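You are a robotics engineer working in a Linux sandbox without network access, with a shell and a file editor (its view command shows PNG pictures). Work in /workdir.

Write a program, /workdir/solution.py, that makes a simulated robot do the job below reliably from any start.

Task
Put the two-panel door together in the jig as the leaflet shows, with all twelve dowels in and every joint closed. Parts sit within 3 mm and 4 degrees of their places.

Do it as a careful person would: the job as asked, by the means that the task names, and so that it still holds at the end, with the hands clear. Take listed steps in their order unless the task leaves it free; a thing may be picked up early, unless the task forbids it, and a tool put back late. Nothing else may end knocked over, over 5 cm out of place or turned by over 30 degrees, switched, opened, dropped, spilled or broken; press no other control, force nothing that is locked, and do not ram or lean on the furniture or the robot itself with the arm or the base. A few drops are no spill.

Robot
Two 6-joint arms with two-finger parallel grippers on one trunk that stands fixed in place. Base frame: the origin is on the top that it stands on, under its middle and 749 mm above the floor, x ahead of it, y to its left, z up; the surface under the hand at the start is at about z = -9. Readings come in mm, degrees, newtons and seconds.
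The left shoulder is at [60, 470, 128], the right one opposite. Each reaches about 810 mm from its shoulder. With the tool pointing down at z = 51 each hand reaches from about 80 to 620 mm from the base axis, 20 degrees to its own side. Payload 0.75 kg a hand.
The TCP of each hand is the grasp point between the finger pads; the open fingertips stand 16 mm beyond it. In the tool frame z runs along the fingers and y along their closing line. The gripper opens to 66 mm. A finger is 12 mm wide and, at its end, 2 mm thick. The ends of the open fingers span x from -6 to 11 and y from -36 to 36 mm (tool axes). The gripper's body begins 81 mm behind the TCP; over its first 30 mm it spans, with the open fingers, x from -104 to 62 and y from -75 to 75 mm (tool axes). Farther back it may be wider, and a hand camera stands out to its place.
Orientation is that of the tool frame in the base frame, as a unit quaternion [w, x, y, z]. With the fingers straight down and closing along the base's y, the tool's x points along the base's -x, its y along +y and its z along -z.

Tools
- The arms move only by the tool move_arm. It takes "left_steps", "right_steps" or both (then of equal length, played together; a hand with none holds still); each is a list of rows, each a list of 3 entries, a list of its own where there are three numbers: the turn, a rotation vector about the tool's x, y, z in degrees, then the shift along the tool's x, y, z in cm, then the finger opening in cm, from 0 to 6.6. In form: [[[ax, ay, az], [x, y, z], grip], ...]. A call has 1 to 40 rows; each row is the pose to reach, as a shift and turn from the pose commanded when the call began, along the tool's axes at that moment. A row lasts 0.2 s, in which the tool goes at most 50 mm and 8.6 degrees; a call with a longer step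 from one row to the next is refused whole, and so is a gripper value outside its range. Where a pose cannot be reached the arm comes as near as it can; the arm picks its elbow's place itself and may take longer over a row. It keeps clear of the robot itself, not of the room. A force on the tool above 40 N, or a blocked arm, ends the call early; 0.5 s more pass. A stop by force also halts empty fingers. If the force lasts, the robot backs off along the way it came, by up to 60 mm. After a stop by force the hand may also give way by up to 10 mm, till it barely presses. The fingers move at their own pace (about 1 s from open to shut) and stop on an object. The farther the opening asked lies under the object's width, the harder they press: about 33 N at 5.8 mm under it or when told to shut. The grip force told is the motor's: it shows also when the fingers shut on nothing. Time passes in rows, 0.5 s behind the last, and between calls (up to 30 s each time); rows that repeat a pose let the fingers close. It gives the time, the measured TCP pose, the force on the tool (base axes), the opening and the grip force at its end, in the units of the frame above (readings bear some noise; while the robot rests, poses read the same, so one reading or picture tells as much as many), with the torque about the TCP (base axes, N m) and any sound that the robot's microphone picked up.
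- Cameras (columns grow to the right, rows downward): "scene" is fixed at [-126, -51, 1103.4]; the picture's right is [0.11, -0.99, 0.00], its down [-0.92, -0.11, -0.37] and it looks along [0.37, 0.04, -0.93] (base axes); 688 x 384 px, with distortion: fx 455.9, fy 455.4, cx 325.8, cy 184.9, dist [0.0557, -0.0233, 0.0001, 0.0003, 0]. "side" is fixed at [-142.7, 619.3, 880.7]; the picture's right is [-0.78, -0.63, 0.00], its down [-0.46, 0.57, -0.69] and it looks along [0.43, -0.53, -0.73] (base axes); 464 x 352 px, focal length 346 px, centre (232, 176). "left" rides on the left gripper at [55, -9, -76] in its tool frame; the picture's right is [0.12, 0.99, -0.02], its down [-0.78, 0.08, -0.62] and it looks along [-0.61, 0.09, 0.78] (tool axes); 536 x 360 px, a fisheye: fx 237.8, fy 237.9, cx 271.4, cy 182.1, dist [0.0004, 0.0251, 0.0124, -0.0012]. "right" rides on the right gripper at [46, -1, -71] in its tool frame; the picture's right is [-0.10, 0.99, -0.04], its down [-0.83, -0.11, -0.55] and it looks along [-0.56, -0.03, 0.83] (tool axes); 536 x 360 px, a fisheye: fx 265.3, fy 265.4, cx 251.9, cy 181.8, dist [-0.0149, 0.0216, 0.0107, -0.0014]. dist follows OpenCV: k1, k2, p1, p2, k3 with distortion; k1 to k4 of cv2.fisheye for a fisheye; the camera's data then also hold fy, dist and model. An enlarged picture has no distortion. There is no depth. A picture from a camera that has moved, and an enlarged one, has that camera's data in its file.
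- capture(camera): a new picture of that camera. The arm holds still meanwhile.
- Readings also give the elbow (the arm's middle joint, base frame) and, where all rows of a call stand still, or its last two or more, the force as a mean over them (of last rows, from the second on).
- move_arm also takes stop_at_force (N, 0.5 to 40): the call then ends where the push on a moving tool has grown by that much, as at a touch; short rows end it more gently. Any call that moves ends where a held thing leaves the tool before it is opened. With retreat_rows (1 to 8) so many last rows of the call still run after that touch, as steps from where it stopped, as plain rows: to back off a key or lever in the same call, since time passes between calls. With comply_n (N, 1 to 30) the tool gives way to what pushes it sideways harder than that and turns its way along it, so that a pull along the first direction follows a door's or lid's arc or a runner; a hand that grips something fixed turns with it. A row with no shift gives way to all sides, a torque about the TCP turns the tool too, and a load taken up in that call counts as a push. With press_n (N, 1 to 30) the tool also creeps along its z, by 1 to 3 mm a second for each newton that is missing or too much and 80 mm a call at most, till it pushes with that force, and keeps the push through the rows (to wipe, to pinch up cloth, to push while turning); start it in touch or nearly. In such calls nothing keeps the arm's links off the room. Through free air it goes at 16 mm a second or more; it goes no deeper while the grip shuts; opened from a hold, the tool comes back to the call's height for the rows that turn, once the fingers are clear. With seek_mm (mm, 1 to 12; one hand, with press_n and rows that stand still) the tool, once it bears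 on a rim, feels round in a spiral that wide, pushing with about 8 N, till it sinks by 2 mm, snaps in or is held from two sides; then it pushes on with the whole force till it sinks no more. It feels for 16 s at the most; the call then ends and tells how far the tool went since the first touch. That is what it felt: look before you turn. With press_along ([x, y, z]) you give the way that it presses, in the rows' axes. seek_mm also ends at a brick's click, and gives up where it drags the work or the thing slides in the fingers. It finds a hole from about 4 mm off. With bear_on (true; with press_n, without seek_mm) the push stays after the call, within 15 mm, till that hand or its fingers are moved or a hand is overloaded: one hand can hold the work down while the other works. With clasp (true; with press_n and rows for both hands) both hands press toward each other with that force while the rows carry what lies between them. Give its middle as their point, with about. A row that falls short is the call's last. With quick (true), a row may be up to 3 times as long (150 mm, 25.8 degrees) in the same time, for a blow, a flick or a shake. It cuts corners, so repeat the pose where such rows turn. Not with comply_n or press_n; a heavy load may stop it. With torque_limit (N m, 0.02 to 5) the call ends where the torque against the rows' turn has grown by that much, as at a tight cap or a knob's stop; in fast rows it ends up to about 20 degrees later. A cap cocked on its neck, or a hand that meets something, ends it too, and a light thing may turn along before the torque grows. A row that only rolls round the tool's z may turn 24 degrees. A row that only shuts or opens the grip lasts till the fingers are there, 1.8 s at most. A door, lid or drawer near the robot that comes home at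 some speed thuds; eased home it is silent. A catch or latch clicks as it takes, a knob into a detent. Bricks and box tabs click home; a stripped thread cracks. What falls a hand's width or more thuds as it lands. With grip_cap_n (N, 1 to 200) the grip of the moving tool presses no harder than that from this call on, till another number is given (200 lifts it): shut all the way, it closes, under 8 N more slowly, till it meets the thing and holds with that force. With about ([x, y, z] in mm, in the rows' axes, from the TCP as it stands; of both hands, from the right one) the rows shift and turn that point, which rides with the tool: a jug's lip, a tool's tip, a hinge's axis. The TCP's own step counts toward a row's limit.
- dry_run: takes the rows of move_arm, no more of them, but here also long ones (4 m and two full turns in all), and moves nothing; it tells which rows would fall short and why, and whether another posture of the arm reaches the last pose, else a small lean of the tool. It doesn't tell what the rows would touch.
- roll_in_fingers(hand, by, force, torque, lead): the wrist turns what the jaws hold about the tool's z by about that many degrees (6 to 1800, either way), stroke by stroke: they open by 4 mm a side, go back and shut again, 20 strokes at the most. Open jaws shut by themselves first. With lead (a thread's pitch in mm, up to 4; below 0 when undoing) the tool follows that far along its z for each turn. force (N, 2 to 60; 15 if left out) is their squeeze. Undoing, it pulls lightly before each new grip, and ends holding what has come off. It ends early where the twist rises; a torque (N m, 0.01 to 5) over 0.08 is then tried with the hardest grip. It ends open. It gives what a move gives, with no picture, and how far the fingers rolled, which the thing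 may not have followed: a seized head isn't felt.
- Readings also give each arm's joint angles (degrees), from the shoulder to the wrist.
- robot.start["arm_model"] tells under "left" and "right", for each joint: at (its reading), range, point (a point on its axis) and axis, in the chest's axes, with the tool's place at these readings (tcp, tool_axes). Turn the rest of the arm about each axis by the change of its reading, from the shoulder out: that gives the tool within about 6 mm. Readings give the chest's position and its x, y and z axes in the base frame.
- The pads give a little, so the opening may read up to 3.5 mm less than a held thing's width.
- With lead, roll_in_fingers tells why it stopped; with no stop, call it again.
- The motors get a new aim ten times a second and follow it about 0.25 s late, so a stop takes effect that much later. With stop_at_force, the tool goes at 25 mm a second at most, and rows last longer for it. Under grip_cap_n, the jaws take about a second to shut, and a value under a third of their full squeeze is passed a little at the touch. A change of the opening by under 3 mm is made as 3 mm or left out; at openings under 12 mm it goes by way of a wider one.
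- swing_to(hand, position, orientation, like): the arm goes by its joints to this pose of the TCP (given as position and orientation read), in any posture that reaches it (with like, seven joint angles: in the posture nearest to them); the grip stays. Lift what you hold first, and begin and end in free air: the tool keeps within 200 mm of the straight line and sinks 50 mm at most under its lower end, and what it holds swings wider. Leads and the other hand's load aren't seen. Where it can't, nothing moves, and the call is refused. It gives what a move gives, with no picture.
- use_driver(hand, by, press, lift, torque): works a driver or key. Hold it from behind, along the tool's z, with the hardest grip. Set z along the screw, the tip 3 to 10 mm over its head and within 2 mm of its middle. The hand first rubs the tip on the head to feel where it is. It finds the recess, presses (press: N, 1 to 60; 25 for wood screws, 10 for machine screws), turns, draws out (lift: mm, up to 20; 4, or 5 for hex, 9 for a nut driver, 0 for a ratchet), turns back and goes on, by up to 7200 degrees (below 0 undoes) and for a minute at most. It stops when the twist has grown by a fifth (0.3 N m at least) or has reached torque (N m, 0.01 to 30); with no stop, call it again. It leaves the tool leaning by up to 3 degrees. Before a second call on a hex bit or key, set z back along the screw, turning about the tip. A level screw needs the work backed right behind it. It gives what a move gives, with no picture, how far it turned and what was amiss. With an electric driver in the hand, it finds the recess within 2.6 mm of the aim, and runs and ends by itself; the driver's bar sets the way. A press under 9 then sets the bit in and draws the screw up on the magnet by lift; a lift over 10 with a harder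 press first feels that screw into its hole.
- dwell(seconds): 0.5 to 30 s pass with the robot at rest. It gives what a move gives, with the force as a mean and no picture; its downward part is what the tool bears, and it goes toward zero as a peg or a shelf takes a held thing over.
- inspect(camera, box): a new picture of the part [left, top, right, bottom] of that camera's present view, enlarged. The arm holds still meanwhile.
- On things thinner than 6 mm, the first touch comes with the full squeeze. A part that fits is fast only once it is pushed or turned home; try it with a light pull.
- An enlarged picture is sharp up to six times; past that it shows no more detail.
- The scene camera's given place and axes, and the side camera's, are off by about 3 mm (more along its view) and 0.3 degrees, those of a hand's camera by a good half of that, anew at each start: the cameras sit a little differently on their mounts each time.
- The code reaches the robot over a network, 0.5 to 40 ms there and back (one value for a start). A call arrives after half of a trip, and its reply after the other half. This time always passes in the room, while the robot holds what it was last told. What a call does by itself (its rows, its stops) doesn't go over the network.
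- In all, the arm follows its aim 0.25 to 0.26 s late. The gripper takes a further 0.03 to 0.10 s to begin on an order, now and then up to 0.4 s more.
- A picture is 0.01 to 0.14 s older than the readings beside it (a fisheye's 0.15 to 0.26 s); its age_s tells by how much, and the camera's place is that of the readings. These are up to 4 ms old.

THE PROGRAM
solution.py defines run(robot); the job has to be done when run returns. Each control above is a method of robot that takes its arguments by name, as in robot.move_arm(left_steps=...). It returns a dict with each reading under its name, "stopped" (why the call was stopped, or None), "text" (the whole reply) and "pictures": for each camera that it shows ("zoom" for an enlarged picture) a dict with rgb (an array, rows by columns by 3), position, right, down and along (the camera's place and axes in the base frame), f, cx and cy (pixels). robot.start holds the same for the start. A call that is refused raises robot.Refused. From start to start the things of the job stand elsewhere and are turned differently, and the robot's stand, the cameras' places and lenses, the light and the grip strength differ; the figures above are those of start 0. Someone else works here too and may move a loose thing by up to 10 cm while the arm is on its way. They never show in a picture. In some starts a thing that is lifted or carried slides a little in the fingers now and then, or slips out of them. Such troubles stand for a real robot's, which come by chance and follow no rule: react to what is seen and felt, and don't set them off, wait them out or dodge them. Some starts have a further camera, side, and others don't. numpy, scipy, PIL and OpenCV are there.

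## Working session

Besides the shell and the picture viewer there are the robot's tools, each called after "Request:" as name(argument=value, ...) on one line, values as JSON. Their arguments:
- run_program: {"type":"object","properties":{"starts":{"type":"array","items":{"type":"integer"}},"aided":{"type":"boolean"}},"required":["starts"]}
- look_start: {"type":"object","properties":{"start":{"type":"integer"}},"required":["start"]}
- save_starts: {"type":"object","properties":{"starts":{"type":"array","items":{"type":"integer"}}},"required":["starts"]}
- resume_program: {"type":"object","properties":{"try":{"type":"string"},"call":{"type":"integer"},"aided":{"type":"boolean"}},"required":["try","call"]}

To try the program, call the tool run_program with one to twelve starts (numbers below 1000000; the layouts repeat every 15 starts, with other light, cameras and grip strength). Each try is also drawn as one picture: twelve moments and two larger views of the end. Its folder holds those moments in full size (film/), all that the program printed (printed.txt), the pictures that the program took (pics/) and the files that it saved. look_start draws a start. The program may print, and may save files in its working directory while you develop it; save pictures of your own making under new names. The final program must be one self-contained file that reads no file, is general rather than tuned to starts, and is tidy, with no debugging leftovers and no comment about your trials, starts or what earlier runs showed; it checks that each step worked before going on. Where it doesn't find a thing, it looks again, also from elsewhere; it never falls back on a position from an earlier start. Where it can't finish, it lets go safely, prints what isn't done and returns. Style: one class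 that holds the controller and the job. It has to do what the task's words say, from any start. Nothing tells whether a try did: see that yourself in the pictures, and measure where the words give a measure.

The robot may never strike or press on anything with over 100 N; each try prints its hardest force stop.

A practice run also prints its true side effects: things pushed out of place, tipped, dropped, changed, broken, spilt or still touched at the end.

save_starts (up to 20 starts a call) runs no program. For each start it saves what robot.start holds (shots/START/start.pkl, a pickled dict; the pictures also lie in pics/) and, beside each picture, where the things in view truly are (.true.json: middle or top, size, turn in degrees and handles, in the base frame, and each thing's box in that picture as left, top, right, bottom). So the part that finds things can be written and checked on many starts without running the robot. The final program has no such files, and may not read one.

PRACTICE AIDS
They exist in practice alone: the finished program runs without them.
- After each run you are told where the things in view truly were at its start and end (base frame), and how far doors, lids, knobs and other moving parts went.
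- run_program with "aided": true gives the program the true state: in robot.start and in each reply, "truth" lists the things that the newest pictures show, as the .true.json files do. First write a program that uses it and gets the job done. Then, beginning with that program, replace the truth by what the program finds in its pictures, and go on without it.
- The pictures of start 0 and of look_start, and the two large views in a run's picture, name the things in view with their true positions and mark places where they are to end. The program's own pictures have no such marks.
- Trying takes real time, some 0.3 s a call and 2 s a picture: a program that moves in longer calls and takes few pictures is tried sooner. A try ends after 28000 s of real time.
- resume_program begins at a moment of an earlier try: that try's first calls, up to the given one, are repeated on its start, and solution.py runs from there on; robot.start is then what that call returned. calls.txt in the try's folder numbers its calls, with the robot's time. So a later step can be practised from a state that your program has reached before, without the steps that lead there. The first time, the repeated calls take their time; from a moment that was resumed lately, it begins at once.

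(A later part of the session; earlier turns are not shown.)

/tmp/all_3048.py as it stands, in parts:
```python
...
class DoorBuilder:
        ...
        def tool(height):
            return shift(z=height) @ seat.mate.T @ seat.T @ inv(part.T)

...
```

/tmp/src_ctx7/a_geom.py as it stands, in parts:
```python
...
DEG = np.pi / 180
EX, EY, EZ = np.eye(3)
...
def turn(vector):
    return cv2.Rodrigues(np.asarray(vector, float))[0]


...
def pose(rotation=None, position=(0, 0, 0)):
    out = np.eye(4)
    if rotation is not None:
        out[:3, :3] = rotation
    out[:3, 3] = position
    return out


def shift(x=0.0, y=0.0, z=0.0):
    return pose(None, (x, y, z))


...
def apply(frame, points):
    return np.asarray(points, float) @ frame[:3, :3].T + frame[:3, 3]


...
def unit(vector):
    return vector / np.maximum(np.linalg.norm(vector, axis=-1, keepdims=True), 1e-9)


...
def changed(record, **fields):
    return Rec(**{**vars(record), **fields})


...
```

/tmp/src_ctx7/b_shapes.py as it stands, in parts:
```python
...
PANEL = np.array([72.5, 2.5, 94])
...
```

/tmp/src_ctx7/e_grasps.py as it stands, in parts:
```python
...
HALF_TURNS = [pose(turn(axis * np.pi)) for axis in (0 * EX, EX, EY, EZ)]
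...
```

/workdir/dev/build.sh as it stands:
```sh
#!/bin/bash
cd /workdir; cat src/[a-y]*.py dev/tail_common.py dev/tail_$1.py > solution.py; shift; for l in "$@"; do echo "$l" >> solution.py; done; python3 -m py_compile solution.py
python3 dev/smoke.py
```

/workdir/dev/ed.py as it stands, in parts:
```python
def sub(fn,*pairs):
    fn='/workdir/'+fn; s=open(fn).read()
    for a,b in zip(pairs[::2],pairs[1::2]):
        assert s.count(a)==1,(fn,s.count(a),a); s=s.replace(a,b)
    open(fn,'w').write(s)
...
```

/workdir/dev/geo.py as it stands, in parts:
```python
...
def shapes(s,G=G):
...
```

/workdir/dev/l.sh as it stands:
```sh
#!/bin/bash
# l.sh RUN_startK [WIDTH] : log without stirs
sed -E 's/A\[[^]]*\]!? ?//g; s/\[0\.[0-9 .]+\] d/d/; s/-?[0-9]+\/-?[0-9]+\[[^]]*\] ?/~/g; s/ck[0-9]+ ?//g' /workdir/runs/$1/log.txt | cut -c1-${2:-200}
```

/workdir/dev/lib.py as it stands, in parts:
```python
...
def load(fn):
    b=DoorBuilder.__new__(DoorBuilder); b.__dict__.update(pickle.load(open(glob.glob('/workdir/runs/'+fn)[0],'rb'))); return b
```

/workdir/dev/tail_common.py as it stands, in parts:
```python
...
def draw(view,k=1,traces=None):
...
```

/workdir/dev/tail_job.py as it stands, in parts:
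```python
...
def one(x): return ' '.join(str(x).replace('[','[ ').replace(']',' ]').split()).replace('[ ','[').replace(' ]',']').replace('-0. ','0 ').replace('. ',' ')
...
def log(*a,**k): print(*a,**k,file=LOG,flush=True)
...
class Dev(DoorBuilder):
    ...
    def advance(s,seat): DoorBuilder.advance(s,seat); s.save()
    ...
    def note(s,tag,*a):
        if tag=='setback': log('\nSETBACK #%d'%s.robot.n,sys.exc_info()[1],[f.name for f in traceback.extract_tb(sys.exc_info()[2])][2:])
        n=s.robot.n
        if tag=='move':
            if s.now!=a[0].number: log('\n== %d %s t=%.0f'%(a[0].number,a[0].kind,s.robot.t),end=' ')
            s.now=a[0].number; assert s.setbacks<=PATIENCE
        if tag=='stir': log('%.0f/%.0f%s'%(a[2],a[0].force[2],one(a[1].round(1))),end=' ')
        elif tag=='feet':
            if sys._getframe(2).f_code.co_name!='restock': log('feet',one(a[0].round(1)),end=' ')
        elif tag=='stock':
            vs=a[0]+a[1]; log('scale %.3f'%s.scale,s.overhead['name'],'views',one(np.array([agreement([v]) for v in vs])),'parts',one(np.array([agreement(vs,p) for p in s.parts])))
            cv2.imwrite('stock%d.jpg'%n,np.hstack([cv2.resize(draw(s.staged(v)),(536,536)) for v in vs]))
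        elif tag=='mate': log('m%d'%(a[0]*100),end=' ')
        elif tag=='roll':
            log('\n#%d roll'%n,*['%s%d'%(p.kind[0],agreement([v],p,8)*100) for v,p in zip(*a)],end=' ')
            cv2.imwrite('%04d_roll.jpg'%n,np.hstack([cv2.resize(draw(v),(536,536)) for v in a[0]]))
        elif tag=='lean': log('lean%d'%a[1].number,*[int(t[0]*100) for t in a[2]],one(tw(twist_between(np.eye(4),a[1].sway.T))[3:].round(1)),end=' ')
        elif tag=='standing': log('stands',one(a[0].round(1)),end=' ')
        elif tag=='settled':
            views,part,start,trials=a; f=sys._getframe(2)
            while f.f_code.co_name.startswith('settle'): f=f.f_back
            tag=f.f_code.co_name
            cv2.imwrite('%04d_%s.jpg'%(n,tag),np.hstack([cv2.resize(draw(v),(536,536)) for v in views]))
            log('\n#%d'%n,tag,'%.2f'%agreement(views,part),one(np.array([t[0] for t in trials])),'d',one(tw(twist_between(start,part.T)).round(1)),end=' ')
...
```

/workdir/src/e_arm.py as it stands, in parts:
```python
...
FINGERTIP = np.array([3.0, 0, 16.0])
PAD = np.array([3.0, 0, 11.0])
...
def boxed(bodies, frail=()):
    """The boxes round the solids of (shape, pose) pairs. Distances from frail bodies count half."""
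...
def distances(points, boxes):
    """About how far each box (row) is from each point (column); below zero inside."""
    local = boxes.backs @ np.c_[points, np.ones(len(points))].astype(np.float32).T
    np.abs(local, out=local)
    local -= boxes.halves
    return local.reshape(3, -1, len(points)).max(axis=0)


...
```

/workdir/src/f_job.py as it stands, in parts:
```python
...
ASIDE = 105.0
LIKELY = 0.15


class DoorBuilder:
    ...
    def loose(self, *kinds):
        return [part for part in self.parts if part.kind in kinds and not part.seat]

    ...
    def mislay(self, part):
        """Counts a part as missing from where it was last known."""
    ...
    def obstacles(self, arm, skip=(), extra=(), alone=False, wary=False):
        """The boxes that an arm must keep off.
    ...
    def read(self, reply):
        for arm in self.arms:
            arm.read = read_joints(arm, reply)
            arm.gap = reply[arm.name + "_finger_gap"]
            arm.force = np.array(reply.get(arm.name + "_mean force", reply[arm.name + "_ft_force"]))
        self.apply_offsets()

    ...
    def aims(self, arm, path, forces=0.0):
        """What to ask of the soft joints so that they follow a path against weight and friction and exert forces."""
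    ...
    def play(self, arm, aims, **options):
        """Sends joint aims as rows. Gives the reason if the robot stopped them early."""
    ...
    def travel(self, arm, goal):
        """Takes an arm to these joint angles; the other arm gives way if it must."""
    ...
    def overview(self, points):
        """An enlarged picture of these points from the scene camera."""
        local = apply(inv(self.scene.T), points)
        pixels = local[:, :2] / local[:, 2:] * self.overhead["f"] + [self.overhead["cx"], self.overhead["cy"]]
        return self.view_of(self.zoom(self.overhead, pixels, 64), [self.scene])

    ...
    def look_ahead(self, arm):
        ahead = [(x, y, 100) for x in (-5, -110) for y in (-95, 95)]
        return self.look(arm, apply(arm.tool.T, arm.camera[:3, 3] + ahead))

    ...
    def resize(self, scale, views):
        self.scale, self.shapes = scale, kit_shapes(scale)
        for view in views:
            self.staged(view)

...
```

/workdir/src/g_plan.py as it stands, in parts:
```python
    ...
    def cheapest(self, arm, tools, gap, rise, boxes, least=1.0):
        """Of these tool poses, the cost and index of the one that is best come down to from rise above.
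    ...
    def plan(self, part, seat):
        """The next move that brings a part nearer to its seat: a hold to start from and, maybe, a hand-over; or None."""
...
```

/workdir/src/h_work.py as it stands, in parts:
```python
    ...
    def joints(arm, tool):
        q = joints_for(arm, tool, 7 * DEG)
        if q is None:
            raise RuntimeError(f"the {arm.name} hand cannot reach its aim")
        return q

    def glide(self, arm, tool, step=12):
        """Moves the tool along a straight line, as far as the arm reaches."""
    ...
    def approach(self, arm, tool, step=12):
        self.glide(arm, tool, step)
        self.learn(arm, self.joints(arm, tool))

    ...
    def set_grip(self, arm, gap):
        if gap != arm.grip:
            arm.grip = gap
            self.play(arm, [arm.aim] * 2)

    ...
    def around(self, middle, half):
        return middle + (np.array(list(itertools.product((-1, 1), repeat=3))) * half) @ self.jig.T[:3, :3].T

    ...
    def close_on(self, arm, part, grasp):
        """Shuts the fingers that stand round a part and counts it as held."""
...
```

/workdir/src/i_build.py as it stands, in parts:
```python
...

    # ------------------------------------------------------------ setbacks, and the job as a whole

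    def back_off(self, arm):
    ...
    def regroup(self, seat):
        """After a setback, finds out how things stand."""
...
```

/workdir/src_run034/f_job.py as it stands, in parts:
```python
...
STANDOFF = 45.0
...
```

```bash
cd /workdir && cp -r src src_run053
for s in 141 142 143 146 149 150 151 153 154; do echo "--- $s $(grep -o 'scale [0-9.]*' runs/053_start$s/log.txt) puts $(grep -c ' put ' runs/053_start$s/log.txt)"; grep -a "stands" runs/053_start$s/log.txt | tail -1 | grep -o "stands \[\[[^m]*"; grep -a " roll " runs/053_start$s/log.txt | cut -c1-100; grep -ao "lean[0-9]* [0-9 ]*\[[^]]*\]" runs/053_start$s/log.txt; done; dev/l.sh 053_start142 220 | sed -n '/== 18/,$p'
```

```text
--- 141 scale 0.978 puts 32
stands [[0.3 0 0.3] [0.3 -0.3 0.4]] 
#1344 roll s89 t86 r79 r96 p94 p94 s98 
--- 142 scale 0.939 puts 29
stands [[0.3 0.2 0.2] [0.3 0.3 0.4]] 
#1284 roll s97 t95 r72 r98 p97 p76 
#1291 roll s97 t94 r69 r98 p97 p66 A[-1 0 -0.] 
#1463 roll s93 t97 r93 r96 p94 p94 s98 
--- 143 scale 0.966 puts 31
stands [[0.6 -0.5 0.] [0.6 -0.8 0.4]] 
#1322 roll s94 t94 r96 r86 p94 p94 s98 
--- 146 scale 0.988 puts 29
stands [[0.6 0.6 0.2] [0.6 0.1 0.1]] 
#1522 roll s95 t73 r92 r91 p94 p94 s98 
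--- 149 scale 0.995 puts 33
stands [[-0.3 0.4 0.1] [-0.3 0 0.2]] 
#1441 roll s92 t70 r97 r87 p94 p94 s98 
--- 150 scale 0.932 puts 32
stands [[0.1 0.6 -0.1] [0.1 -0.4 -0.1]] 
#1295 roll s90 t79 r61 r61 p94 p94 s98 
--- 151 scale 0.937 puts 37
stands [[0.4 0.2 0.1] [0.4 0.5 0.5]] 
#1415 roll s94 t97 r81 r81 p94 p94 s98 
--- 153 scale 0.982 puts 33
stands [[0.2 0.4 0.6] [0.2 0.7 0.2]] 
#1499 roll s96 t84 r98 r92 p94 p94 s98 
--- 154 scale 0.964 puts 32
stands [[0.5 0.4 0.2] [0.5 0.4 0.1]] 
#1474 roll s94 t87 r95 r97 p94 p94 s98 
== 18 stile t=4029 
#1270 take 0.97 d [0 0.3 -0.1 -0.4 0 0.1] 
SETBACK #1276 the stile has slipped out of the right hand ['advance', 'hand_over', 'travel', 'go', 'follow', 'follow', 'play', 'play', 'check_grips']

#1284 roll s97 t95 r72 r98 p97 p76 
#1291 roll s97 t94 r69 r98 p97 p66 
#1298 pale 3 None 0.67 [437 -48 7 -68 1 -94.] 
#1298 seek 0.79 d [5.6 2.2 -11.8 14.7 6.9 179.] 
#1303 pale 6 None 0.58 [434 -43 6 112 0 81.] 
#1303 seek 0.79 d [0 0.1 -0.2 -0.7 0 0.] grooves [-0.18 0.2] 
FOUND stile [436 -45 7 112 -1 -88.] None 
#1309 take 0.94 d [-0.3 0 -0.1 0.3 0 -0.] 
#1320 hand_over 0.98 d [-0.2 0.3 0.2 0 0.1 -0.1] 
#1350 put 0.99 d [0.7 0.3 -1.5 -0.2 -0.1 -0.4] m95 m89 m95 m91 m96 m95 m95 m94 m94 m93 m94 feet [19.4 18.2] ~~~
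#1376 put 0.99 d [-0.4 -0.2 0.3 0.4 0.4 -0.] m82 m91 m87 m80 m88 m92 m72 m93 m93 m88 m88 feet [-11.7 -7.6] ~
#1398 standing 0.98 d [-1.3 1.4 0 -0.2 -0.3 -0.4] stands [[0.6 -0.6 0.5] [0.6 -0.1 0.2]] m96 m93 m80 m88 m88 m88 m88 m88 m88 m88 m88 ~~~~~~~~~~~~~~~~~~
#1452 standing 0.99 d [-0.2 0.1 0.1 0.2 -0.1 -0.1] stands [[0.3 0.2 0.2] [0.3 0.3 0.4]] m82 m96 m96 m88 m88 m88 m88 m88 m88 m88 m88 
#1463 roll s93 t97 r93 r96 p94 p94 s98 
```

```bash
cd /workdir && for s in 141 142 143 146 149 150 151 153 154; do python3 - $s <<'EOF'
import re,sys,numpy as np
s=sys.argv[1]; seat=None; out=[]
for l in open('runs/053_start%s/log.txt'%s):
    m=re.match(r'== (\d+)',l)
    if m: seat=m.group(1)
    m=re.match(r'#(\d+) (put|hand_over|take) ([\d.]+) .*? d \[([^\]]*)\]',l)
    if m:
        d=np.array(m.group(4).split(),float)
        if np.abs(d[:3]).max()>4 or np.abs(d[3:5]).max()>5 or float(m.group(3))<0.8: out.append('%s:%s#%s %s %s'%(seat,m.group(2),m.group(1),m.group(3),m.group(4)))
print(s,' | '.join(out))
EOF
done; python3 - <<'EOF'
import pickle,numpy as np
np.set_printoptions(precision=1,suppress=True)
for s,n in ((146,1193),(154,1008)):
    f=open('/workdir/runs/053_start%d/raw.pkl'%s,'rb')
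    while True:
        try: d=pickle.load(f)
        except EOFError: break
        if n-3<d['n']<n+2: print(s,d['n'],d['arm'],d['by'],d['f'],d['gap'])
EOF
```

```text
141 2:put#212 0.92 1 -0.6 -4.1 -1.7 2.1 0. | 4:put#385 0.75 0.3 -0.3 -0.1 -0.8 -0.9 0.1
142 
143 
146 14:hand_over#1045 0.76 0.8 -1.7 0.1 -0.5 0 -0. | 15:hand_over#1120 0.79 2.3 -1.3 3.6 1.4 0.8 0. | 15:put#1134 0.80 3.4 0.1 6 0 5.8 0.2
149 14:take#1011 0.75 -0.1 0.1 -0.9 -1.7 -0.7 0.
150 14:hand_over#885 0.79 1 -0.4 -0.4 -0.7 -0.8 -0.
151 
153 
154 17:take#1250 0.77 0.1 0.1 -0.9 -1.8 -0.6 0. | 18:put#1395 0.78 0.1 -0.1 1 -0.7 -1.6 0.3
146 1191 left ['stir', 'strokes'] [ 3.5 -4.  33.3] 0.0
146 1192 left ['stir', 'strokes'] [ 3.  -3.8 27.2] 0.0
146 1193 left ['stir', 'strokes'] [ 2.1 -2.   5. ] 0.0
146 1194 left ['tamp', 'press_home'] [ 0.8 -2.4  3.7] 0.0
154 1006 left ['stir', 'strokes'] [ 1.1 -5.8 29.4] 0.0
154 1007 left ['stir', 'strokes'] [ 1.  -3.1 33.7] 0.0
154 1008 left ['stir', 'strokes'] [-1.2  1.6 -0.3] 0.0
154 1009 left ['tamp', 'press_home'] [-1.2  1.5  0.9] 0.0
```

```bash
cd /workdir && cat > /tmp/e.py <<'EOF'
exec(open('/workdir/dev/ed.py').read())
sub('src/i_build.py','''    # ------------------------------------------------------------ setbacks, and the job as a whole
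''','''    # ------------------------------------------------------------ getting at fallen parts

    def sweep(self, arm, tool, way, push):
        """Sets the fingertips down at a pose and slides them along while they press down."""
        self.travel(arm, self.joints(arm, shift(z=30) @ tool))
        self.approach(arm, shift(z=8) @ tool, 6)
        stations = np.r_[np.linspace(6 * EZ, -EZ, 4), np.linspace(-EZ, way - EZ, int(np.linalg.norm(way) / 4) + 2)]
        path = [self.joints(arm, shift(*station) @ tool) for station in stations]
        self.play(arm, self.aims(arm, path, np.outer(np.clip(np.arange(len(path)) / 2 - 1, 0, 1), push * (unit(way) / 2 - EZ))))
        self.note("stir", arm, (arm.tool.T - tool)[:3, 3] - way, push)

    def scoops(self, part):
        """Ways to push a lying panel, with a finger as a ramp, against jig, tray or rack and to tip it up there."""
        stops, runs = boxed([(self.shapes[stop.kind], stop.T) for stop in self.loose("jig", "tray", "rack")]), np.arange(0, 90, 3)
        grasps = [changed(grasp, T=twin @ grasp.T) for grasp in self.grasps(self.left, "panel") for twin in HALF_TURNS
                  if np.abs(np.cross(apply(grasp.T, PAD), grasp.T[:3, 2])).max() < 1 and 60 < grasp.rise < 70]
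        for arm, grasp in itertools.product(self.arms, grasps):
            inward = (part.T @ grasp.T)[:3, 2]
            way, reach = unit(inward * [1, 1, 0]), inward * abs(PANEL @ grasp.T[:3, 2]) * self.scale
            near, far = part.T[:3, 3] - reach, part.T[:3, 3] + reach
            costs = runs + 3 * distances(far + np.outer(runs, way), stops).min(axis=0).clip(0)
            hinge = pose(turn(np.cross(EZ, way) * (RAMP + np.arcsin(inward[2]))), far + way * runs[costs.argmin()])
            tipped = hinge @ shift(*-far) @ part.T
            tip = min((apply(tipped @ grasp.T, FINGERTIP + side * (SCOOP_GAP / 2 + 2) * EY) for side in (-1, 1)), key=EZ.dot)
            slide = way * ((tip - near) @ way - 8)
            start = shift(*EZ * (self.table - tip[2]) - slide - 20 * way) @ tipped @ grasp.T
            boxes = self.obstacles(arm, skip=[part], alone=True)
            tools = [shift(*slide * share + 12 * EZ) @ start for share in (0, 0.5, 1)] + [tipped @ grasp.T]
            cost = costs.min() / 15 + max(self.cheapest(arm, [tool], SCOOP_GAP, 20, boxes)[0] for tool in tools)
            yield Rec(cost=cost, arm=arm, grasp=grasp, start=start, slide=slide, tipped=tipped, backed=costs.min() < 15)

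    def scoop(self, part):
        """Takes a panel that lies flat, or pushes it to where it can be taken."""
        best = min(self.scoops(part), key=lambda option: option.cost)
        self.note("scoop", best)
        self.set_grip(best.arm, SCOOP_GAP)
        self.sweep(best.arm, best.start, best.slide, 8)
        self.note("snap", best.arm)
        self.mislay(part)
        if best.backed:
            part.T = best.tipped
            self.glide(best.arm, part.T @ best.grasp.T, 5)
            self.note("snap", best.arm)
            self.close_on(best.arm, part, best.grasp)
            part.missing = False
        else:
            self.glide(best.arm, shift(z=3) @ best.start, 6)
        self.glide(best.arm, shift(z=STANDOFF) @ best.arm.tool.T, 8)

    # ------------------------------------------------------------ setbacks, and the job as a whole
''')
sub('src/f_job.py','''LIKELY = 0.15
''','''LIKELY = 0.15
RAMP, SCOOP_GAP = 40 * DEG, 40.0
''')
sub('dev/tail_job.py','''        elif tag=='mate':''','''        elif tag=='scoop': log('\\n#%d scoop'%n,a[0].arm.name,'%.1f'%a[0].cost,one(a[0].slide.round()),a[0].backed,end=' ')
        elif tag=='snap':
            p=s.around(a[0].tool.T[:3,3],[150,150,0]); cv2.imwrite('%04d_snap.jpg'%n,np.hstack([cv2.resize(draw(v,traces=[]),(536,536)) for v in (s.overview(p),s.look_ahead(a[0]))]))
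        elif tag=='mate':''')
EOF
python3 /tmp/e.py; cat > /tmp/x.py <<'EOF'
def FIX(b):
    seat=b.steps[10]; b.now=10
    try:
        while 1: b.advance(seat)
    except RuntimeError as e: log(e)
    b.regroup(seat)
    part=[p for p in b.parts if p.strayed][0]
    log('\nplan',bool(b.plan(part,seat)),[(o.arm.name[0],round(o.cost,1),o.backed) for o in b.scoops(part) if o.cost<np.inf])
EOF
dev/build.sh job UNTIL=0 "DROPS=lambda rng:{10:1}" "$(cat /tmp/x.py)"
```

```text
smoke ok inspect
```

Request:
run_program(starts=[160,161,162,163,164,165,166], aided=true)

```text
start 160: the program ran to its end; ended at 160 s after 59 calls; force stops 0; side effects: none; picture: runs/054_start160/film.png
truly, at the start (base frame, mm): door stile middle [365.0, 50.0, 5.0], turned -82.0 degrees; door stile middle [155.0, 22.0, 4.0], turned -82.0 degrees; single-grooved rail middle [267.0, 327.0, 10.0], turned -84.0 degrees; twin-grooved rail middle [253.0, 473.0, 10.0], turned -77.0 degrees; single-grooved rail middle [252.0, 407.0, 10.0], turned -84.0 degrees; door panel middle [378.0, -286.0, 89.0], turned -85.0 degrees; door panel middle [442.0, -280.0, 89.0], turned -85.0 degrees; fluted dowel middle [236.0, -229.0, 17.0], turned -85.0 degrees; fluted dowel middle [238.0, -257.0, 17.0], turned -85.0 degrees; fluted dowel middle [241.0, -284.0, 17.0], turned -85.0 degrees; fluted dowel middle [244.0, -312.0, 17.0], turned -85.0 degrees; fluted dowel middle [246.0, -339.0, 17.0], turned -85.0 degrees; fluted dowel middle [249.0, -367.0, 17.0], turned -85.0 degrees; fluted dowel middle [267.0, -226.0, 17.0], turned -85.0 degrees; fluted dowel middle [270.0, -254.0, 17.0], turned -85.0 degrees; fluted dowel middle [272.0, -281.0, 17.0], turned -85.0 degrees
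truly, at the end (base frame, mm): door stile middle [365.0, 50.0, 5.0], turned -82.0 degrees; door stile middle [155.0, 22.0, 4.0], turned -82.0 degrees; single-grooved rail middle [267.0, 327.0, 10.0], turned -84.0 degrees; twin-grooved rail middle [253.0, 473.0, 10.0], turned -77.0 degrees; single-grooved rail middle [252.0, 407.0, 10.0], turned -84.0 degrees; door panel middle [378.0, -286.0, 89.0], turned -85.0 degrees; door panel middle [442.0, -280.0, 89.0], turned -85.0 degrees; fluted dowel middle [236.0, -229.0, 17.0], turned -85.0 degrees; fluted dowel middle [238.0, -257.0, 17.0], turned -85.0 degrees; fluted dowel middle [241.0, -284.0, 17.0], turned -85.0 degrees; fluted dowel middle [244.0, -312.0, 17.0], turned -85.0 degrees; fluted dowel middle [246.0, -339.0, 17.0], turned -85.0 degrees; fluted dowel middle [249.0, -367.0, 17.0], turned -85.0 degrees; fluted dowel middle [267.0, -226.0, 17.0], turned -85.0 degrees; fluted dowel middle [270.0, -254.0, 17.0], turned -85.0 degrees; fluted dowel middle [272.0, -281.0, 17.0], turned -85.0 degrees
 if p.strayed][0]
         ~~~~~~~~~~~~~~~~~~~~~~~~~~~~~~~~~^^^
IndexError: list index out of range

done 0 real 139 cpu 29

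start 161: the program ran to its end; ended at 271 s after 93 calls; force stops 0; side effects: none; picture: runs/054_start161/film.png
truly, at the start (base frame, mm): door stile middle [363.0, -48.0, 3.0], turned -95.0 degrees; door stile middle [215.0, 43.0, 3.0], turned -89.0 degrees; single-grooved rail middle [299.0, 281.0, 8.0], turned -95.0 degrees; twin-grooved rail middle [293.0, 354.0, 8.0], turned -92.0 degrees; single-grooved rail middle [283.0, 414.0, 8.0], turned -91.0 degrees; door panel middle [336.0, -352.0, 92.0], turned -92.0 degrees; door panel middle [400.0, -354.0, 92.0], turned -92.0 degrees; fluted dowel middle [203.0, -274.0, 16.0], turned -92.0 degrees; fluted dowel middle [202.0, -304.0, 16.0], turned -92.0 degrees; fluted dowel middle [202.0, -333.0, 16.0], turned -92.0 degrees; fluted dowel middle [201.0, -363.0, 16.0], turned -92.0 degrees; fluted dowel middle [200.0, -393.0, 16.0], turned -92.0 degrees; fluted dowel middle [199.0, -422.0, 16.0], turned -92.0 degrees; fluted dowel middle [237.0, -275.0, 16.0], turned -92.0 degrees; fluted dowel middle [236.0, -305.0, 16.0], turned -92.0 degrees; fluted dowel middle [235.0, -334.0, 16.0], turned -92.0 degrees
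truly, at the end (base frame, mm): door stile middle [362.0, -48.0, 3.0], turned -95.0 degrees; door stile middle [215.0, 43.0, 3.0], turned -89.0 degrees; single-grooved rail middle [299.0, 281.0, 8.0], turned -95.0 degrees; twin-grooved rail middle [293.0, 354.0, 8.0], turned -92.0 degrees; single-grooved rail middle [283.0, 414.0, 8.0], turned -91.0 degrees; door panel middle [328.0, -352.0, 92.0], turned -92.0 degrees; door panel middle [312.0, -176.0, 26.0], turned -18.0 degrees; fluted dowel middle [203.0, -274.0, 16.0], turned -92.0 degrees; fluted dowel middle [202.0, -304.0, 16.0], turned -92.0 degrees; fluted dowel middle [202.0, -333.0, 16.0], turned -92.0 degrees; fluted dowel middle [201.0, -363.0, 16.0], turned -92.0 degrees; fluted dowel middle [200.0, -393.0, 16.0], turned -92.0 degrees; fluted dowel middle [199.0, -422.0, 16.0], turned -92.0 degrees; fluted dowel middle [237.0, -275.0, 16.0], turned -92.0 degrees; fluted dowel middle [236.0, -305.0, 16.0], turned -92.0 degrees; fluted dowel middle [235.0, -334.0, 16.0], turned -92.0 degrees
   #58 heard: thud
done 0 real 212 cpu 40

start 162: the program ran to its end; ended at 284 s after 102 calls; force stops 0; side effects: none; picture: runs/054_start162/film.png
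truly, at the start (base frame, mm): door stile middle [411.0, 48.0, -1.0], turned -86.0 degrees; door stile middle [211.0, -21.0, -1.0], turned -88.0 degrees; single-grooved rail middle [296.0, 305.0, 4.0], turned -88.0 degrees; twin-grooved rail middle [263.0, 449.0, 4.0], turned 93.0 degrees; single-grooved rail middle [254.0, 377.0, 4.0], turned 95.0 degrees; door panel middle [419.0, -314.0, 88.0], turned -83.0 degrees; door panel middle [482.0, -307.0, 88.0], turned -83.0 degrees; fluted dowel middle [276.0, -258.0, 12.0], turned -83.0 degrees; fluted dowel middle [280.0, -287.0, 12.0], turned -83.0 degrees; fluted dowel middle [283.0, -316.0, 12.0], turned -83.0 degrees; fluted dowel middle [287.0, -345.0, 12.0], turned -83.0 degrees; fluted dowel middle [290.0, -374.0, 12.0], turned -83.0 degrees; fluted dowel middle [294.0, -403.0, 12.0], turned -83.0 degrees; fluted dowel middle [309.0, -254.0, 12.0], turned -83.0 degrees; fluted dowel middle [313.0, -283.0, 12.0], turned -83.0 degrees; fluted dowel middle [316.0, -312.0, 12.0], turned -83.0 degrees
truly, at the end (base frame, mm): door stile middle [411.0, 48.0, -1.0], turned -86.0 degrees; door stile middle [211.0, -21.0, -1.0], turned -88.0 degrees; single-grooved rail middle [296.0, 305.0, 4.0], turned -88.0 degrees; twin-grooved rail middle [263.0, 449.0, 4.0], turned 93.0 degrees; single-grooved rail middle [254.0, 377.0, 4.0], turned 95.0 degrees; door panel middle [421.0, -314.0, 88.0], turned -83.0 degrees; door panel middle [540.0, -287.0, 12.0], turned 175.0 degrees; fluted dowel middle [276.0, -258.0, 12.0], turned -83.0 degrees; fluted dowel middle [280.0, -287.0, 12.0], turned -83.0 degrees; fluted dowel middle [283.0, -316.0, 12.0], turned -83.0 degrees; fluted dowel middle [287.0, -345.0, 12.0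], turned -83.0 degrees; fluted dowel middle [290.0, -374.0, 12.0], turned -83.0 degrees; fluted dowel middle [294.0, -403.0, 12.0], turned -83.0 degrees; fluted dowel middle [309.0, -254.0, 12.0], turned -83.0 degrees; fluted dowel middle [313.0, -283.0, 12.0], turned -83.0 degrees; fluted dowel middle [316.0, -312.0, 12.0], turned -83.0 degrees
   #58 heard: thud
done 0 real 228 cpu 46

start 163: the program ran to its end; ended at 294 s after 101 calls; force stops 0; side effects: none; picture: runs/054_start163/film.png
truly, at the start (base frame, mm): door stile middle [396.0, -54.0, 8.0], turned -89.0 degrees; door stile middle [225.0, 3.0, 8.0], turned -91.0 degrees; single-grooved rail middle [338.0, 351.0, 13.0], turned -98.0 degrees; twin-grooved rail middle [317.0, 272.0, 13.0], turned -97.0 degrees; single-grooved rail middle [348.0, 423.0, 13.0], turned -107.0 degrees; door panel middle [345.0, -354.0, 98.0], turned -94.0 degrees; door panel middle [408.0, -359.0, 98.0], turned -94.0 degrees; fluted dowel middle [216.0, -271.0, 21.0], turned -94.0 degrees; fluted dowel middle [213.0, -300.0, 21.0], turned -94.0 degrees; fluted dowel middle [211.0, -330.0, 21.0], turned -94.0 degrees; fluted dowel middle [209.0, -359.0, 21.0], turned -94.0 degrees; fluted dowel middle [207.0, -389.0, 21.0], turned -94.0 degrees; fluted dowel middle [205.0, -418.0, 21.0], turned -94.0 degrees; fluted dowel middle [249.0, -273.0, 21.0], turned -94.0 degrees; fluted dowel middle [247.0, -303.0, 21.0], turned -94.0 degrees; fluted dowel middle [245.0, -332.0, 21.0], turned -94.0 degrees
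truly, at the end (base frame, mm): door stile middle [392.0, -54.0, 8.0], turned -90.0 degrees; door stile middle [225.0, 3.0, 8.0], turned -91.0 degrees; single-grooved rail middle [338.0, 351.0, 13.0], turned -98.0 degrees; twin-grooved rail middle [317.0, 272.0, 13.0], turned -97.0 degrees; single-grooved rail middle [348.0, 423.0, 13.0], turned -107.0 degrees; door panel middle [345.0, -354.0, 98.0], turned -94.0 degrees; door panel middle [293.0, -149.0, 31.0], turned -7.0 degrees; fluted dowel middle [216.0, -271.0, 21.0], turned -94.0 degrees; fluted dowel middle [213.0, -300.0, 21.0], turned -94.0 degrees; fluted dowel middle [211.0, -330.0, 21.0], turned -94.0 degrees; fluted dowel middle [209.0, -359.0, 21.0], turned -94.0 degrees; fluted dowel middle [207.0, -389.0, 21.0], turned -94.0 degrees; fluted dowel middle [205.0, -418.0, 21.0], turned -94.0 degrees; fluted dowel middle [249.0, -273.0, 21.0], turned -94.0 degrees; fluted dowel middle [247.0, -303.0, 21.0], turned -94.0 degrees; fluted dowel middle [245.0, -332.0, 21.0], turned -94.0 degrees
   #59 heard: thud
done 0 real 229 cpu 44

start 164: the program ran to its end; ended at 184 s after 62 calls; force stops 0; side effects: none; picture: runs/054_start164/film.png
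truly, at the start (base frame, mm): door stile middle [389.0, -57.0, 9.0], turned -84.0 degrees; door stile middle [182.0, -5.0, 8.0], turned -93.0 degrees; single-grooved rail middle [326.0, 314.0, 14.0], turned -96.0 degrees; twin-grooved rail middle [329.0, 392.0, 14.0], turned -88.0 degrees; single-grooved rail middle [327.0, 243.0, 14.0], turned -103.0 degrees; door panel middle [351.0, -389.0, 99.0], turned -93.0 degrees; door panel middle [415.0, -392.0, 99.0], turned -93.0 degrees; fluted dowel middle [219.0, -309.0, 22.0], turned -93.0 degrees; fluted dowel middle [218.0, -339.0, 22.0], turned -93.0 degrees; fluted dowel middle [216.0, -368.0, 22.0], turned -93.0 degrees; fluted dowel middle [215.0, -398.0, 22.0], turned -93.0 degrees; fluted dowel middle [214.0, -428.0, 22.0], turned -93.0 degrees; fluted dowel middle [212.0, -458.0, 22.0], turned -93.0 degrees; fluted dowel middle [253.0, -310.0, 22.0], turned -93.0 degrees; fluted dowel middle [252.0, -340.0, 22.0], turned -93.0 degrees; fluted dowel middle [250.0, -370.0, 22.0], turned -93.0 degrees
truly, at the end (base frame, mm): door stile middle [389.0, -57.0, 9.0], turned -84.0 degrees; door stile middle [182.0, -5.0, 8.0], turned -93.0 degrees; single-grooved rail middle [326.0, 314.0, 14.0], turned -96.0 degrees; twin-grooved rail middle [329.0, 392.0, 14.0], turned -88.0 degrees; single-grooved rail middle [327.0, 243.0, 14.0], turned -103.0 degrees; door panel middle [351.0, -389.0, 99.0], turned -93.0 degrees; door panel middle [415.0, -392.0, 99.0], turned -93.0 degrees; fluted dowel middle [219.0, -309.0, 22.0], turned -93.0 degrees; fluted dowel middle [218.0, -339.0, 22.0], turned -93.0 degrees; fluted dowel middle [216.0, -368.0, 22.0], turned -93.0 degrees; fluted dowel middle [215.0, -398.0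, 22.0], turned -93.0 degrees; fluted dowel middle [214.0, -428.0, 22.0], turned -93.0 degrees; fluted dowel middle [212.0, -458.0, 22.0], turned -93.0 degrees; fluted dowel middle [253.0, -310.0, 22.0], turned -93.0 degrees; fluted dowel middle [252.0, -340.0, 22.0], turned -93.0 degrees; fluted dowel middle [250.0, -370.0, 22.0], turned -93.0 degrees
 if p.strayed][0]
         ~~~~~~~~~~~~~~~~~~~~~~~~~~~~~~~~~^^^
IndexError: list index out of range

done 0 real 148 cpu 30

start 165: the program ran to its end; ended at 453 s after 132 calls; force stops 0; side effects: pd panel1 was dropped, not set down; picture: runs/054_start165/film.png
truly, at the start (base frame, mm): door stile middle [368.0, -67.0, -1.0], turned -94.0 degrees; door stile middle [250.0, 0.0, 0.0], turned -94.0 degrees; single-grooved rail middle [347.0, 327.0, 5.0], turned 88.0 degrees; twin-grooved rail middle [324.0, 249.0, 5.0], turned 86.0 degrees; single-grooved rail middle [357.0, 397.0, 5.0], turned -89.0 degrees; door panel middle [354.0, -377.0, 84.0], turned -94.0 degrees; door panel middle [414.0, -381.0, 84.0], turned -94.0 degrees; fluted dowel middle [223.0, -297.0, 12.0], turned -94.0 degrees; fluted dowel middle [221.0, -325.0, 12.0], turned -94.0 degrees; fluted dowel middle [219.0, -353.0, 12.0], turned -94.0 degrees; fluted dowel middle [217.0, -381.0, 12.0], turned -94.0 degrees; fluted dowel middle [215.0, -409.0, 12.0], turned -94.0 degrees; fluted dowel middle [213.0, -436.0, 12.0], turned -94.0 degrees; fluted dowel middle [255.0, -299.0, 12.0], turned -94.0 degrees; fluted dowel middle [253.0, -327.0, 12.0], turned -94.0 degrees; fluted dowel middle [251.0, -355.0, 12.0], turned -94.0 degrees
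truly, at the end (base frame, mm): door stile middle [386.0, -75.0, 0.0], turned -92.0 degrees; door stile middle [249.0, 0.0, 0.0], turned -94.0 degrees; single-grooved rail middle [347.0, 327.0, 5.0], turned 88.0 degrees; twin-grooved rail middle [324.0, 249.0, 5.0], turned 86.0 degrees; single-grooved rail middle [357.0, 397.0, 5.0], turned -89.0 degrees; door panel middle [354.0, -377.0, 84.0], turned -94.0 degrees; door panel middle [324.0, -92.0, 16.0], turned -87.0 degrees; fluted dowel middle [221.0, -325.0, 12.0], turned -94.0 degrees; fluted dowel middle [219.0, -353.0, 12.0], turned -94.0 degrees; fluted dowel middle [217.0, -381.0, 12.0], turned -94.0 degrees; fluted dowel middle [215.0, -409.0, 12.0], turned -94.0 degrees; fluted dowel middle [213.0, -436.0, 12.0], turned -94.0 degrees; fluted dowel middle [255.0, -299.0, 12.0], turned -94.0 degrees; fluted dowel middle [253.0, -327.0, 12.0], turned -94.0 degrees; fluted dowel middle [251.0, -355.0, 12.0], turned -94.0 degrees; fluted dowel middle [249.0, -383.0, 12.0], turned -94.0 degrees
   #59 heard: thud

    raise RuntimeError(f"the {part.kind} cannot be found")
RuntimeError: the stile cannot be found

done 0 real 326 cpu 67

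start 166: the program ran to its end; ended at 380 s after 128 calls; force stops 1, the hardest at 41 N; side effects: none; picture: runs/054_start166/film.png
truly, at the start (base frame, mm): door stile middle [377.0, 22.0, 8.0], turned -98.0 degrees; door stile middle [199.0, 49.0, 8.0], turned -95.0 degrees; single-grooved rail middle [321.0, 267.0, 13.0], turned -103.0 degrees; twin-grooved rail middle [316.0, 354.0, 13.0], turned -92.0 degrees; single-grooved rail middle [334.0, 436.0, 13.0], turned -111.0 degrees; door panel middle [331.0, -343.0, 93.0], turned -95.0 degrees; door panel middle [396.0, -349.0, 93.0], turned -95.0 degrees; fluted dowel middle [201.0, -262.0, 21.0], turned -95.0 degrees; fluted dowel middle [199.0, -290.0, 21.0], turned -95.0 degrees; fluted dowel middle [197.0, -318.0, 21.0], turned -95.0 degrees; fluted dowel middle [194.0, -346.0, 21.0], turned -95.0 degrees; fluted dowel middle [192.0, -374.0, 21.0], turned -95.0 degrees; fluted dowel middle [190.0, -402.0, 21.0], turned -95.0 degrees; fluted dowel middle [233.0, -265.0, 21.0], turned -95.0 degrees; fluted dowel middle [231.0, -293.0, 21.0], turned -95.0 degrees; fluted dowel middle [228.0, -321.0, 21.0], turned -95.0 degrees
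truly, at the end (base frame, mm): door stile middle [377.0, 22.0, 8.0], turned -98.0 degrees; door stile middle [199.0, 49.0, 8.0], turned -95.0 degrees; single-grooved rail middle [321.0, 267.0, 13.0], turned -103.0 degrees; twin-grooved rail middle [316.0, 354.0, 13.0], turned -92.0 degrees; single-grooved rail middle [334.0, 436.0, 13.0], turned -111.0 degrees; door panel middle [323.0, -344.0, 93.0], turned -95.0 degrees; door panel middle [426.0, -285.0, 26.0], turned 3.0 degrees; fluted dowel middle [201.0, -262.0, 21.0], turned -95.0 degrees; fluted dowel middle [199.0, -290.0, 21.0], turned -95.0 degrees; fluted dowel middle [197.0, -318.0, 21.0], turned -95.0 degrees; fluted dowel middle [194.0, -346.0, 21.0], turned -95.0 degrees; fluted dowel middle [192.0, -374.0, 21.0], turned -95.0 degrees; fluted dowel middle [190.0, -402.0, 21.0], turned -95.0 degrees; fluted dowel middle [233.0, -265.0, 21.0], turned -95.0 degrees; fluted dowel middle [231.0, -293.0, 21.0], turned -95.0 degrees; fluted dowel middle [228.0, -321.0, 21.0], turned -95.0 degrees
   #57 heard: thud
   #100 stopped in row 36 (right hand): the force on the tool passed its limit at 41 N (the readings are from after the stop); the commanded pose is now the measured one
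One look is left out: the right arm was stopped: stopped in row 36 (right hand): the force on the tool passed its limit at 41 N (the readings are from after the stop); the commanded pose is now the measured one.

    raise RuntimeError(f"the {part.kind} cannot be found")
RuntimeError: the panel cannot be found

done 0 real 295 cpu 55
```

```bash
cd /workdir && for s in 160 161 162 163 164 165 166; do echo "--- $s"; grep -av "^scale\|^$\|^  \|Traceback" runs/054_start$s/log.txt | cut -c1-170; done; python3 - <<'EOF'
import cv2,numpy as np,glob
t=[]
for s in (161,162,163,165,166):
    fs=sorted(glob.glob('/workdir/runs/054_start%d/film/*'%s))
    a=cv2.imread([f for f in fs if f.endswith(('png','jpg'))][-1]); print(s,fs[-1],a.shape)
EOF
```

```text
--- 160
A[0 0 31.] A[-1 -1 33.] scale 0.925 scene views [0.85 0.95 0.94 0.91 0.93 0.95 0.93 0.93 0.92 0.93 0.93 0.87 0.87 0.92 0.95 0.92 0.93 0.87 0.93 0.95] parts [0.91 0.92 0.8
ck45 the right arm has no free way
ck49 
IndexError: list index out of range
ck56 
--- 161
A[-2 0 33.] A[-1 -1 33.] scale 0.988 scene views [0.91 0.83 0.88 0.85 0.91 0.84 0.88 0.94 0.91 0.92 0.94 0.91 0.93 0.8 0.95 0.91 0.89 0.92 0.81 0.92] parts [0.9 0.93 0.88
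ck47 
#51 take 0.97 [0.93 0.93 0.93] d [-2.4 -5.3 -0.3 -0.5 0.9 -1.5] ck55 
DROP #57 panel [385 -40 262.]
the panel has slipped out of the right hand
ck59 
#67 roll s92 s59 r74 t79 r84 p51 
#75 roll s94 s59 r75 t80 r84 p50 
#76 pale 1 None 0.50 [306 -184 6 165 8 90.] 
#82 pale 3 None 0.19 [313 -184 9 161 8 92.] 
#82 seek 0.96 [0.86 0.86 0.86] d [-0.3 21.1 7 0 -2.4 8.5] 
#89 pale 6 None 0.17 [312 -183 10 161 8 92.] 
#89 seek 0.98 [0.88 0.89 0.89] d [0.1 0.2 0.2 -0.1 0 -0.3] 
FOUND panel [305 -176 28 162 0 90.] None ck89 
plan False []
--- 162
A[0 0 -5.] A[-1 0 33.] scale 0.980 scene views [0.92 0.93 0.95 0.89 0.95 0.9 0.94 0.9 0.86 0.91 0.88 0.93 0.89 0.88 0.96 0.88 0.86 0.9 0.94 0.91] parts [0.9 0.91 0.95 0.9
ck46 
#50 take 0.97 [0.95] d [-1.5 -0.3 -0.1 -0.2 0.9 0.2] ck55 
DROP #57 panel [442 -149 259.]
the panel has slipped out of the right hand
ck59 
#67 roll s98 s89 r98 t87 r87 p71 
#74 roll s98 s89 r98 t88 r84 p44 
#81 pale 3 None 0.26 [507 -295 91 90 -12 15.] 
#81 seek 0.70 [0.78 0.78 0.78] d [0.4 -0.9 0.2 -0.1 0.4 -0.1] 
#86 pale 6 None 0.36 [525 -301 -6 87 0 91.] 
#86 seek 0.92 [0.75 0.74 0.89] d [-0.7 -1.3 -1.4 1.9 -0.3 0.2] 
FOUND panel [425 -313 87 97 0 4.] None 
#89 pale 1 None 0.74 [546 -283 -8 176 0 90.] 
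#95 pale 3 None 0.44 [545 -287 -5 176 0 92.] 
#95 seek 0.63 [0.72 0.72 0.72] d [0.6 5 1 4.5 -3 0.6] 
#100 pale 6 None 0.39 [544 -286 -4 176 0 93.] 
#100 seek 0.65 [0.63 0.65 0.67] d [2.4 9.1 -3.4 -1.2 2.6 6.] 
FOUND panel [543 -285 6 175 -7 93.] None ck100 
plan False []
--- 163
A[0 0 -9.] A[-1 0 33.] scale 0.987 scene views [0.92 0.93 0.93 0.92 0.9 0.94 0.92 0.97 0.9 0.94 0.93 0.93 0.93 0.97 0.95 0.91 0.82 0.91 0.88 0.95] parts [0.94 0.91 0.92 0
ck47 
#51 take 0.97 [0.9 0.9 0.9] d [-0.2 1.8 -0.3 0.8 0.6 0.] ck56 
DROP #58 panel [370 20 297.]
the panel has slipped out of the right hand
ck60 
#68 roll s87 s56 r80 t90 r87 p97 
#76 roll s87 s54 r80 t90 r87 p86 
#77 pale 1 None 0.45 [548 148 53 176 25 73.] 
#83 pale 3 None 0.00 [565 149 80 154 54 63.] 
#83 seek 0.34 [0.41 0.37 0.37] d [-30.4 13.2 11.5 53 168.2 2.3] 
#87 pale 1 None 0.38 [297 -146 3 171 -2 89.] 
#92 pale 3 None 0.24 [294 -147 13 167 1 98.] 
#92 seek 0.95 [0.83 0.83 0.83] d [11.9 26.4 -3.4 0.9 2.4 -2.] 
#98 pale 6 None 0.24 [294 -148 15 167 -1 99.] 
#98 seek 0.97 [0.86 0.86 0.86] d [0.2 0.2 0.1 -0.1 0 -0.2] 
FOUND panel [286 -148 30 173 0 90.] None ck98 
plan False [('l', np.float64(3.9), np.False_)]
--- 164
A[-2 0 33.] A[-2 0 33.] scale 0.995 scene views [0.91 0.89 0.9 0.92 0.93 0.88 0.96 0.85 0.92 0.94 0.9 0.94 0.9 0.91 0.96 0.9 0.99 0.86 0.91 0.91] parts [0.9 0.94 0.94 0.8
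ck48 the right arm has no free way
ck52 
IndexError: list index out of range
ck59 
--- 165
A[-2 0 33.] A[-1 0 33.] scale 0.932 scene views [0.92 0.89 0.89 0.87 0.88 0.94 0.92 0.89 0.9 0.91 0.9 0.92 0.92 0.91 0.96 0.94 0.98 0.96 0.97 0.93] parts [0.9 0.92 0.97 0
ck49 
#53 take 0.92 [0.89 0.9 0.89] d [3.6 -1.7 -0.9 -1.5 0.6 0.2] ck57 
DROP #58 panel [379 -13 268.]
the panel has slipped out of the right hand
ck60 
#68 roll s66 s36 r93 r98 t97 p90 
#78 roll s76 s37 r93 r98 t96 p70 
#84 pale 3 None 0.68 [384 -74 1 -91 0 77.] 
#84 seek 0.63 [0.62 0.62 0.62] d [6.9 -1.6 -19.1 -8.3 2.1 -0.2] 
#92 pale 6 None 0.49 [385 -75 -1 -91 -1 -93.] 
#92 seek 0.46 [0.48 0.48 0.48] d [0 0 -0.1 1.3 0 -0.] 
#97 pale 1 None 0.98 [384 -70 5 88 0 -119.] 
#102 pale 3 None 0.73 [386 -71 -3 89 0 87.] 
#102 seek 0.61 [0.64 0.64 0.64] d [-2.5 4.9 2 -152 0.4 -0.4] 
#108 pale 6 None 0.50 [385 -69 0 89 0 -84.] 
#108 seek 0.46 [0.46 0.46 0.46] d [-1.3 3.1 -1 -177 0 0.1] 
#112 pale 1 None 0.09 [310 20 29 71 -10 -92.] A[0 0 0.] 
#115 pale 1 right -0.00 [430 -439 17 149 -6 93.] 
#117 pale 1 None 0.92 [384 -85 4 88 0 66.] 
#122 pale 3 None 0.78 [384 -72 0 89 0 -92.] 
#122 seek 0.63 [0.65 0.65 0.65] d [12.6 -3.9 -0.7 -155.8 -0.1 0.3] 
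#129 pale 6 None 0.55 [384 -72 1 89 -1 -83.] 
RuntimeError: the stile cannot be found
ck129 
--- 166
A[0 0 -6.] A[0 0 34.] scale 0.937 scene views [0.9 0.94 0.94 0.9 0.9 0.93 0.95 0.88 0.88 0.95 0.92 0.88 0.89 0.93 0.94 0.94 0.94 0.9 0.89 0.93] parts [0.9 0.92 0.89 0.89 
ck46 
#50 take 0.97 [0.9 0.9 0.9] d [-0.8 -0.1 -0.6 0.1 1.1 0.1] ck54 
DROP #56 panel [431 -106 222.]
the panel has slipped out of the right hand
ck58 
#66 roll s84 s95 t78 r88 r86 p55 
#73 roll s84 s95 t82 r91 r87 p44 
#80 pale 3 None 0.13 [419 -265 93 104 10 15.] 
#80 seek 0.62 [0.71 0.71 0.71] d [-0.3 13.3 -2.5 -1.1 0.2 0.1] 
#84 pale 1 None 0.48 [427 -284 19 -177 -15 89.] 
#89 pale 3 None 0.35 [427 -286 15 -177 -13 90.] 
#89 seek 0.98 [0.92 0.92 0.92] d [-1.3 5.7 1.6 1.2 0.3 6.3] 
#94 pale 6 None 0.32 [428 -285 19 -178 -17 90.] 
#94 seek 0.92 [0.86 0.86 0.86] d [0.2 0 0 0 0 -0.1] 
FOUND panel [430 -282 24 -177 -21 90.] None 
#98 pale 1 None 0.02 [509 346 4 177 0 93.] 
#103 pale 1 left 0.01 [483 -274 0 161 0 90.] A[-3 0 4.] 
#107 pale 1 None 0.22 [514 312 33 135 6 72.] 
#113 pale 3 None -0.00 [553 307 27 148 11 81.] 
#113 seek 0.22 [0.46 0.46 0.48] d [-30.8 -6.6 26.3 0.4 -0.5 0.6] 
#117 pale 1 None -0.00 [700 -178 0 139 0 90.] 
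#118 pale 1 None -0.00 [354 -635 5 171 -2 87.] 
#119 pale 1 None -0.00 [270 -645 0 139 -1 90.] 
#120 pale 1 None -0.00 [449 -638 1 154 -1 89.] 
#121 pale 1 None -0.00 [438 -668 0 154 0 90.] 
#122 pale 1 None -0.00 [411 -612 8 -16 2 94.] 
#123 pale 1 None -0.00 [374 -698 1 -154 1 90.] 
#124 pale 1 None -0.00 [417 -656 3 143 -2 89.] 
RuntimeError: the panel cannot be found
ck125 
161 /workdir/runs/054_start161/film/11_271s.png (400, 640, 3)
162 /workdir/runs/054_start162/film/11_284s.png (400, 640, 3)
163 /workdir/runs/054_start163/film/11_294s.png (400, 640, 3)
165 /workdir/runs/054_start165/film/11_453s.png (400, 640, 3)
166 /workdir/runs/054_start166/film/11_380s.png (400, 640, 3)
```

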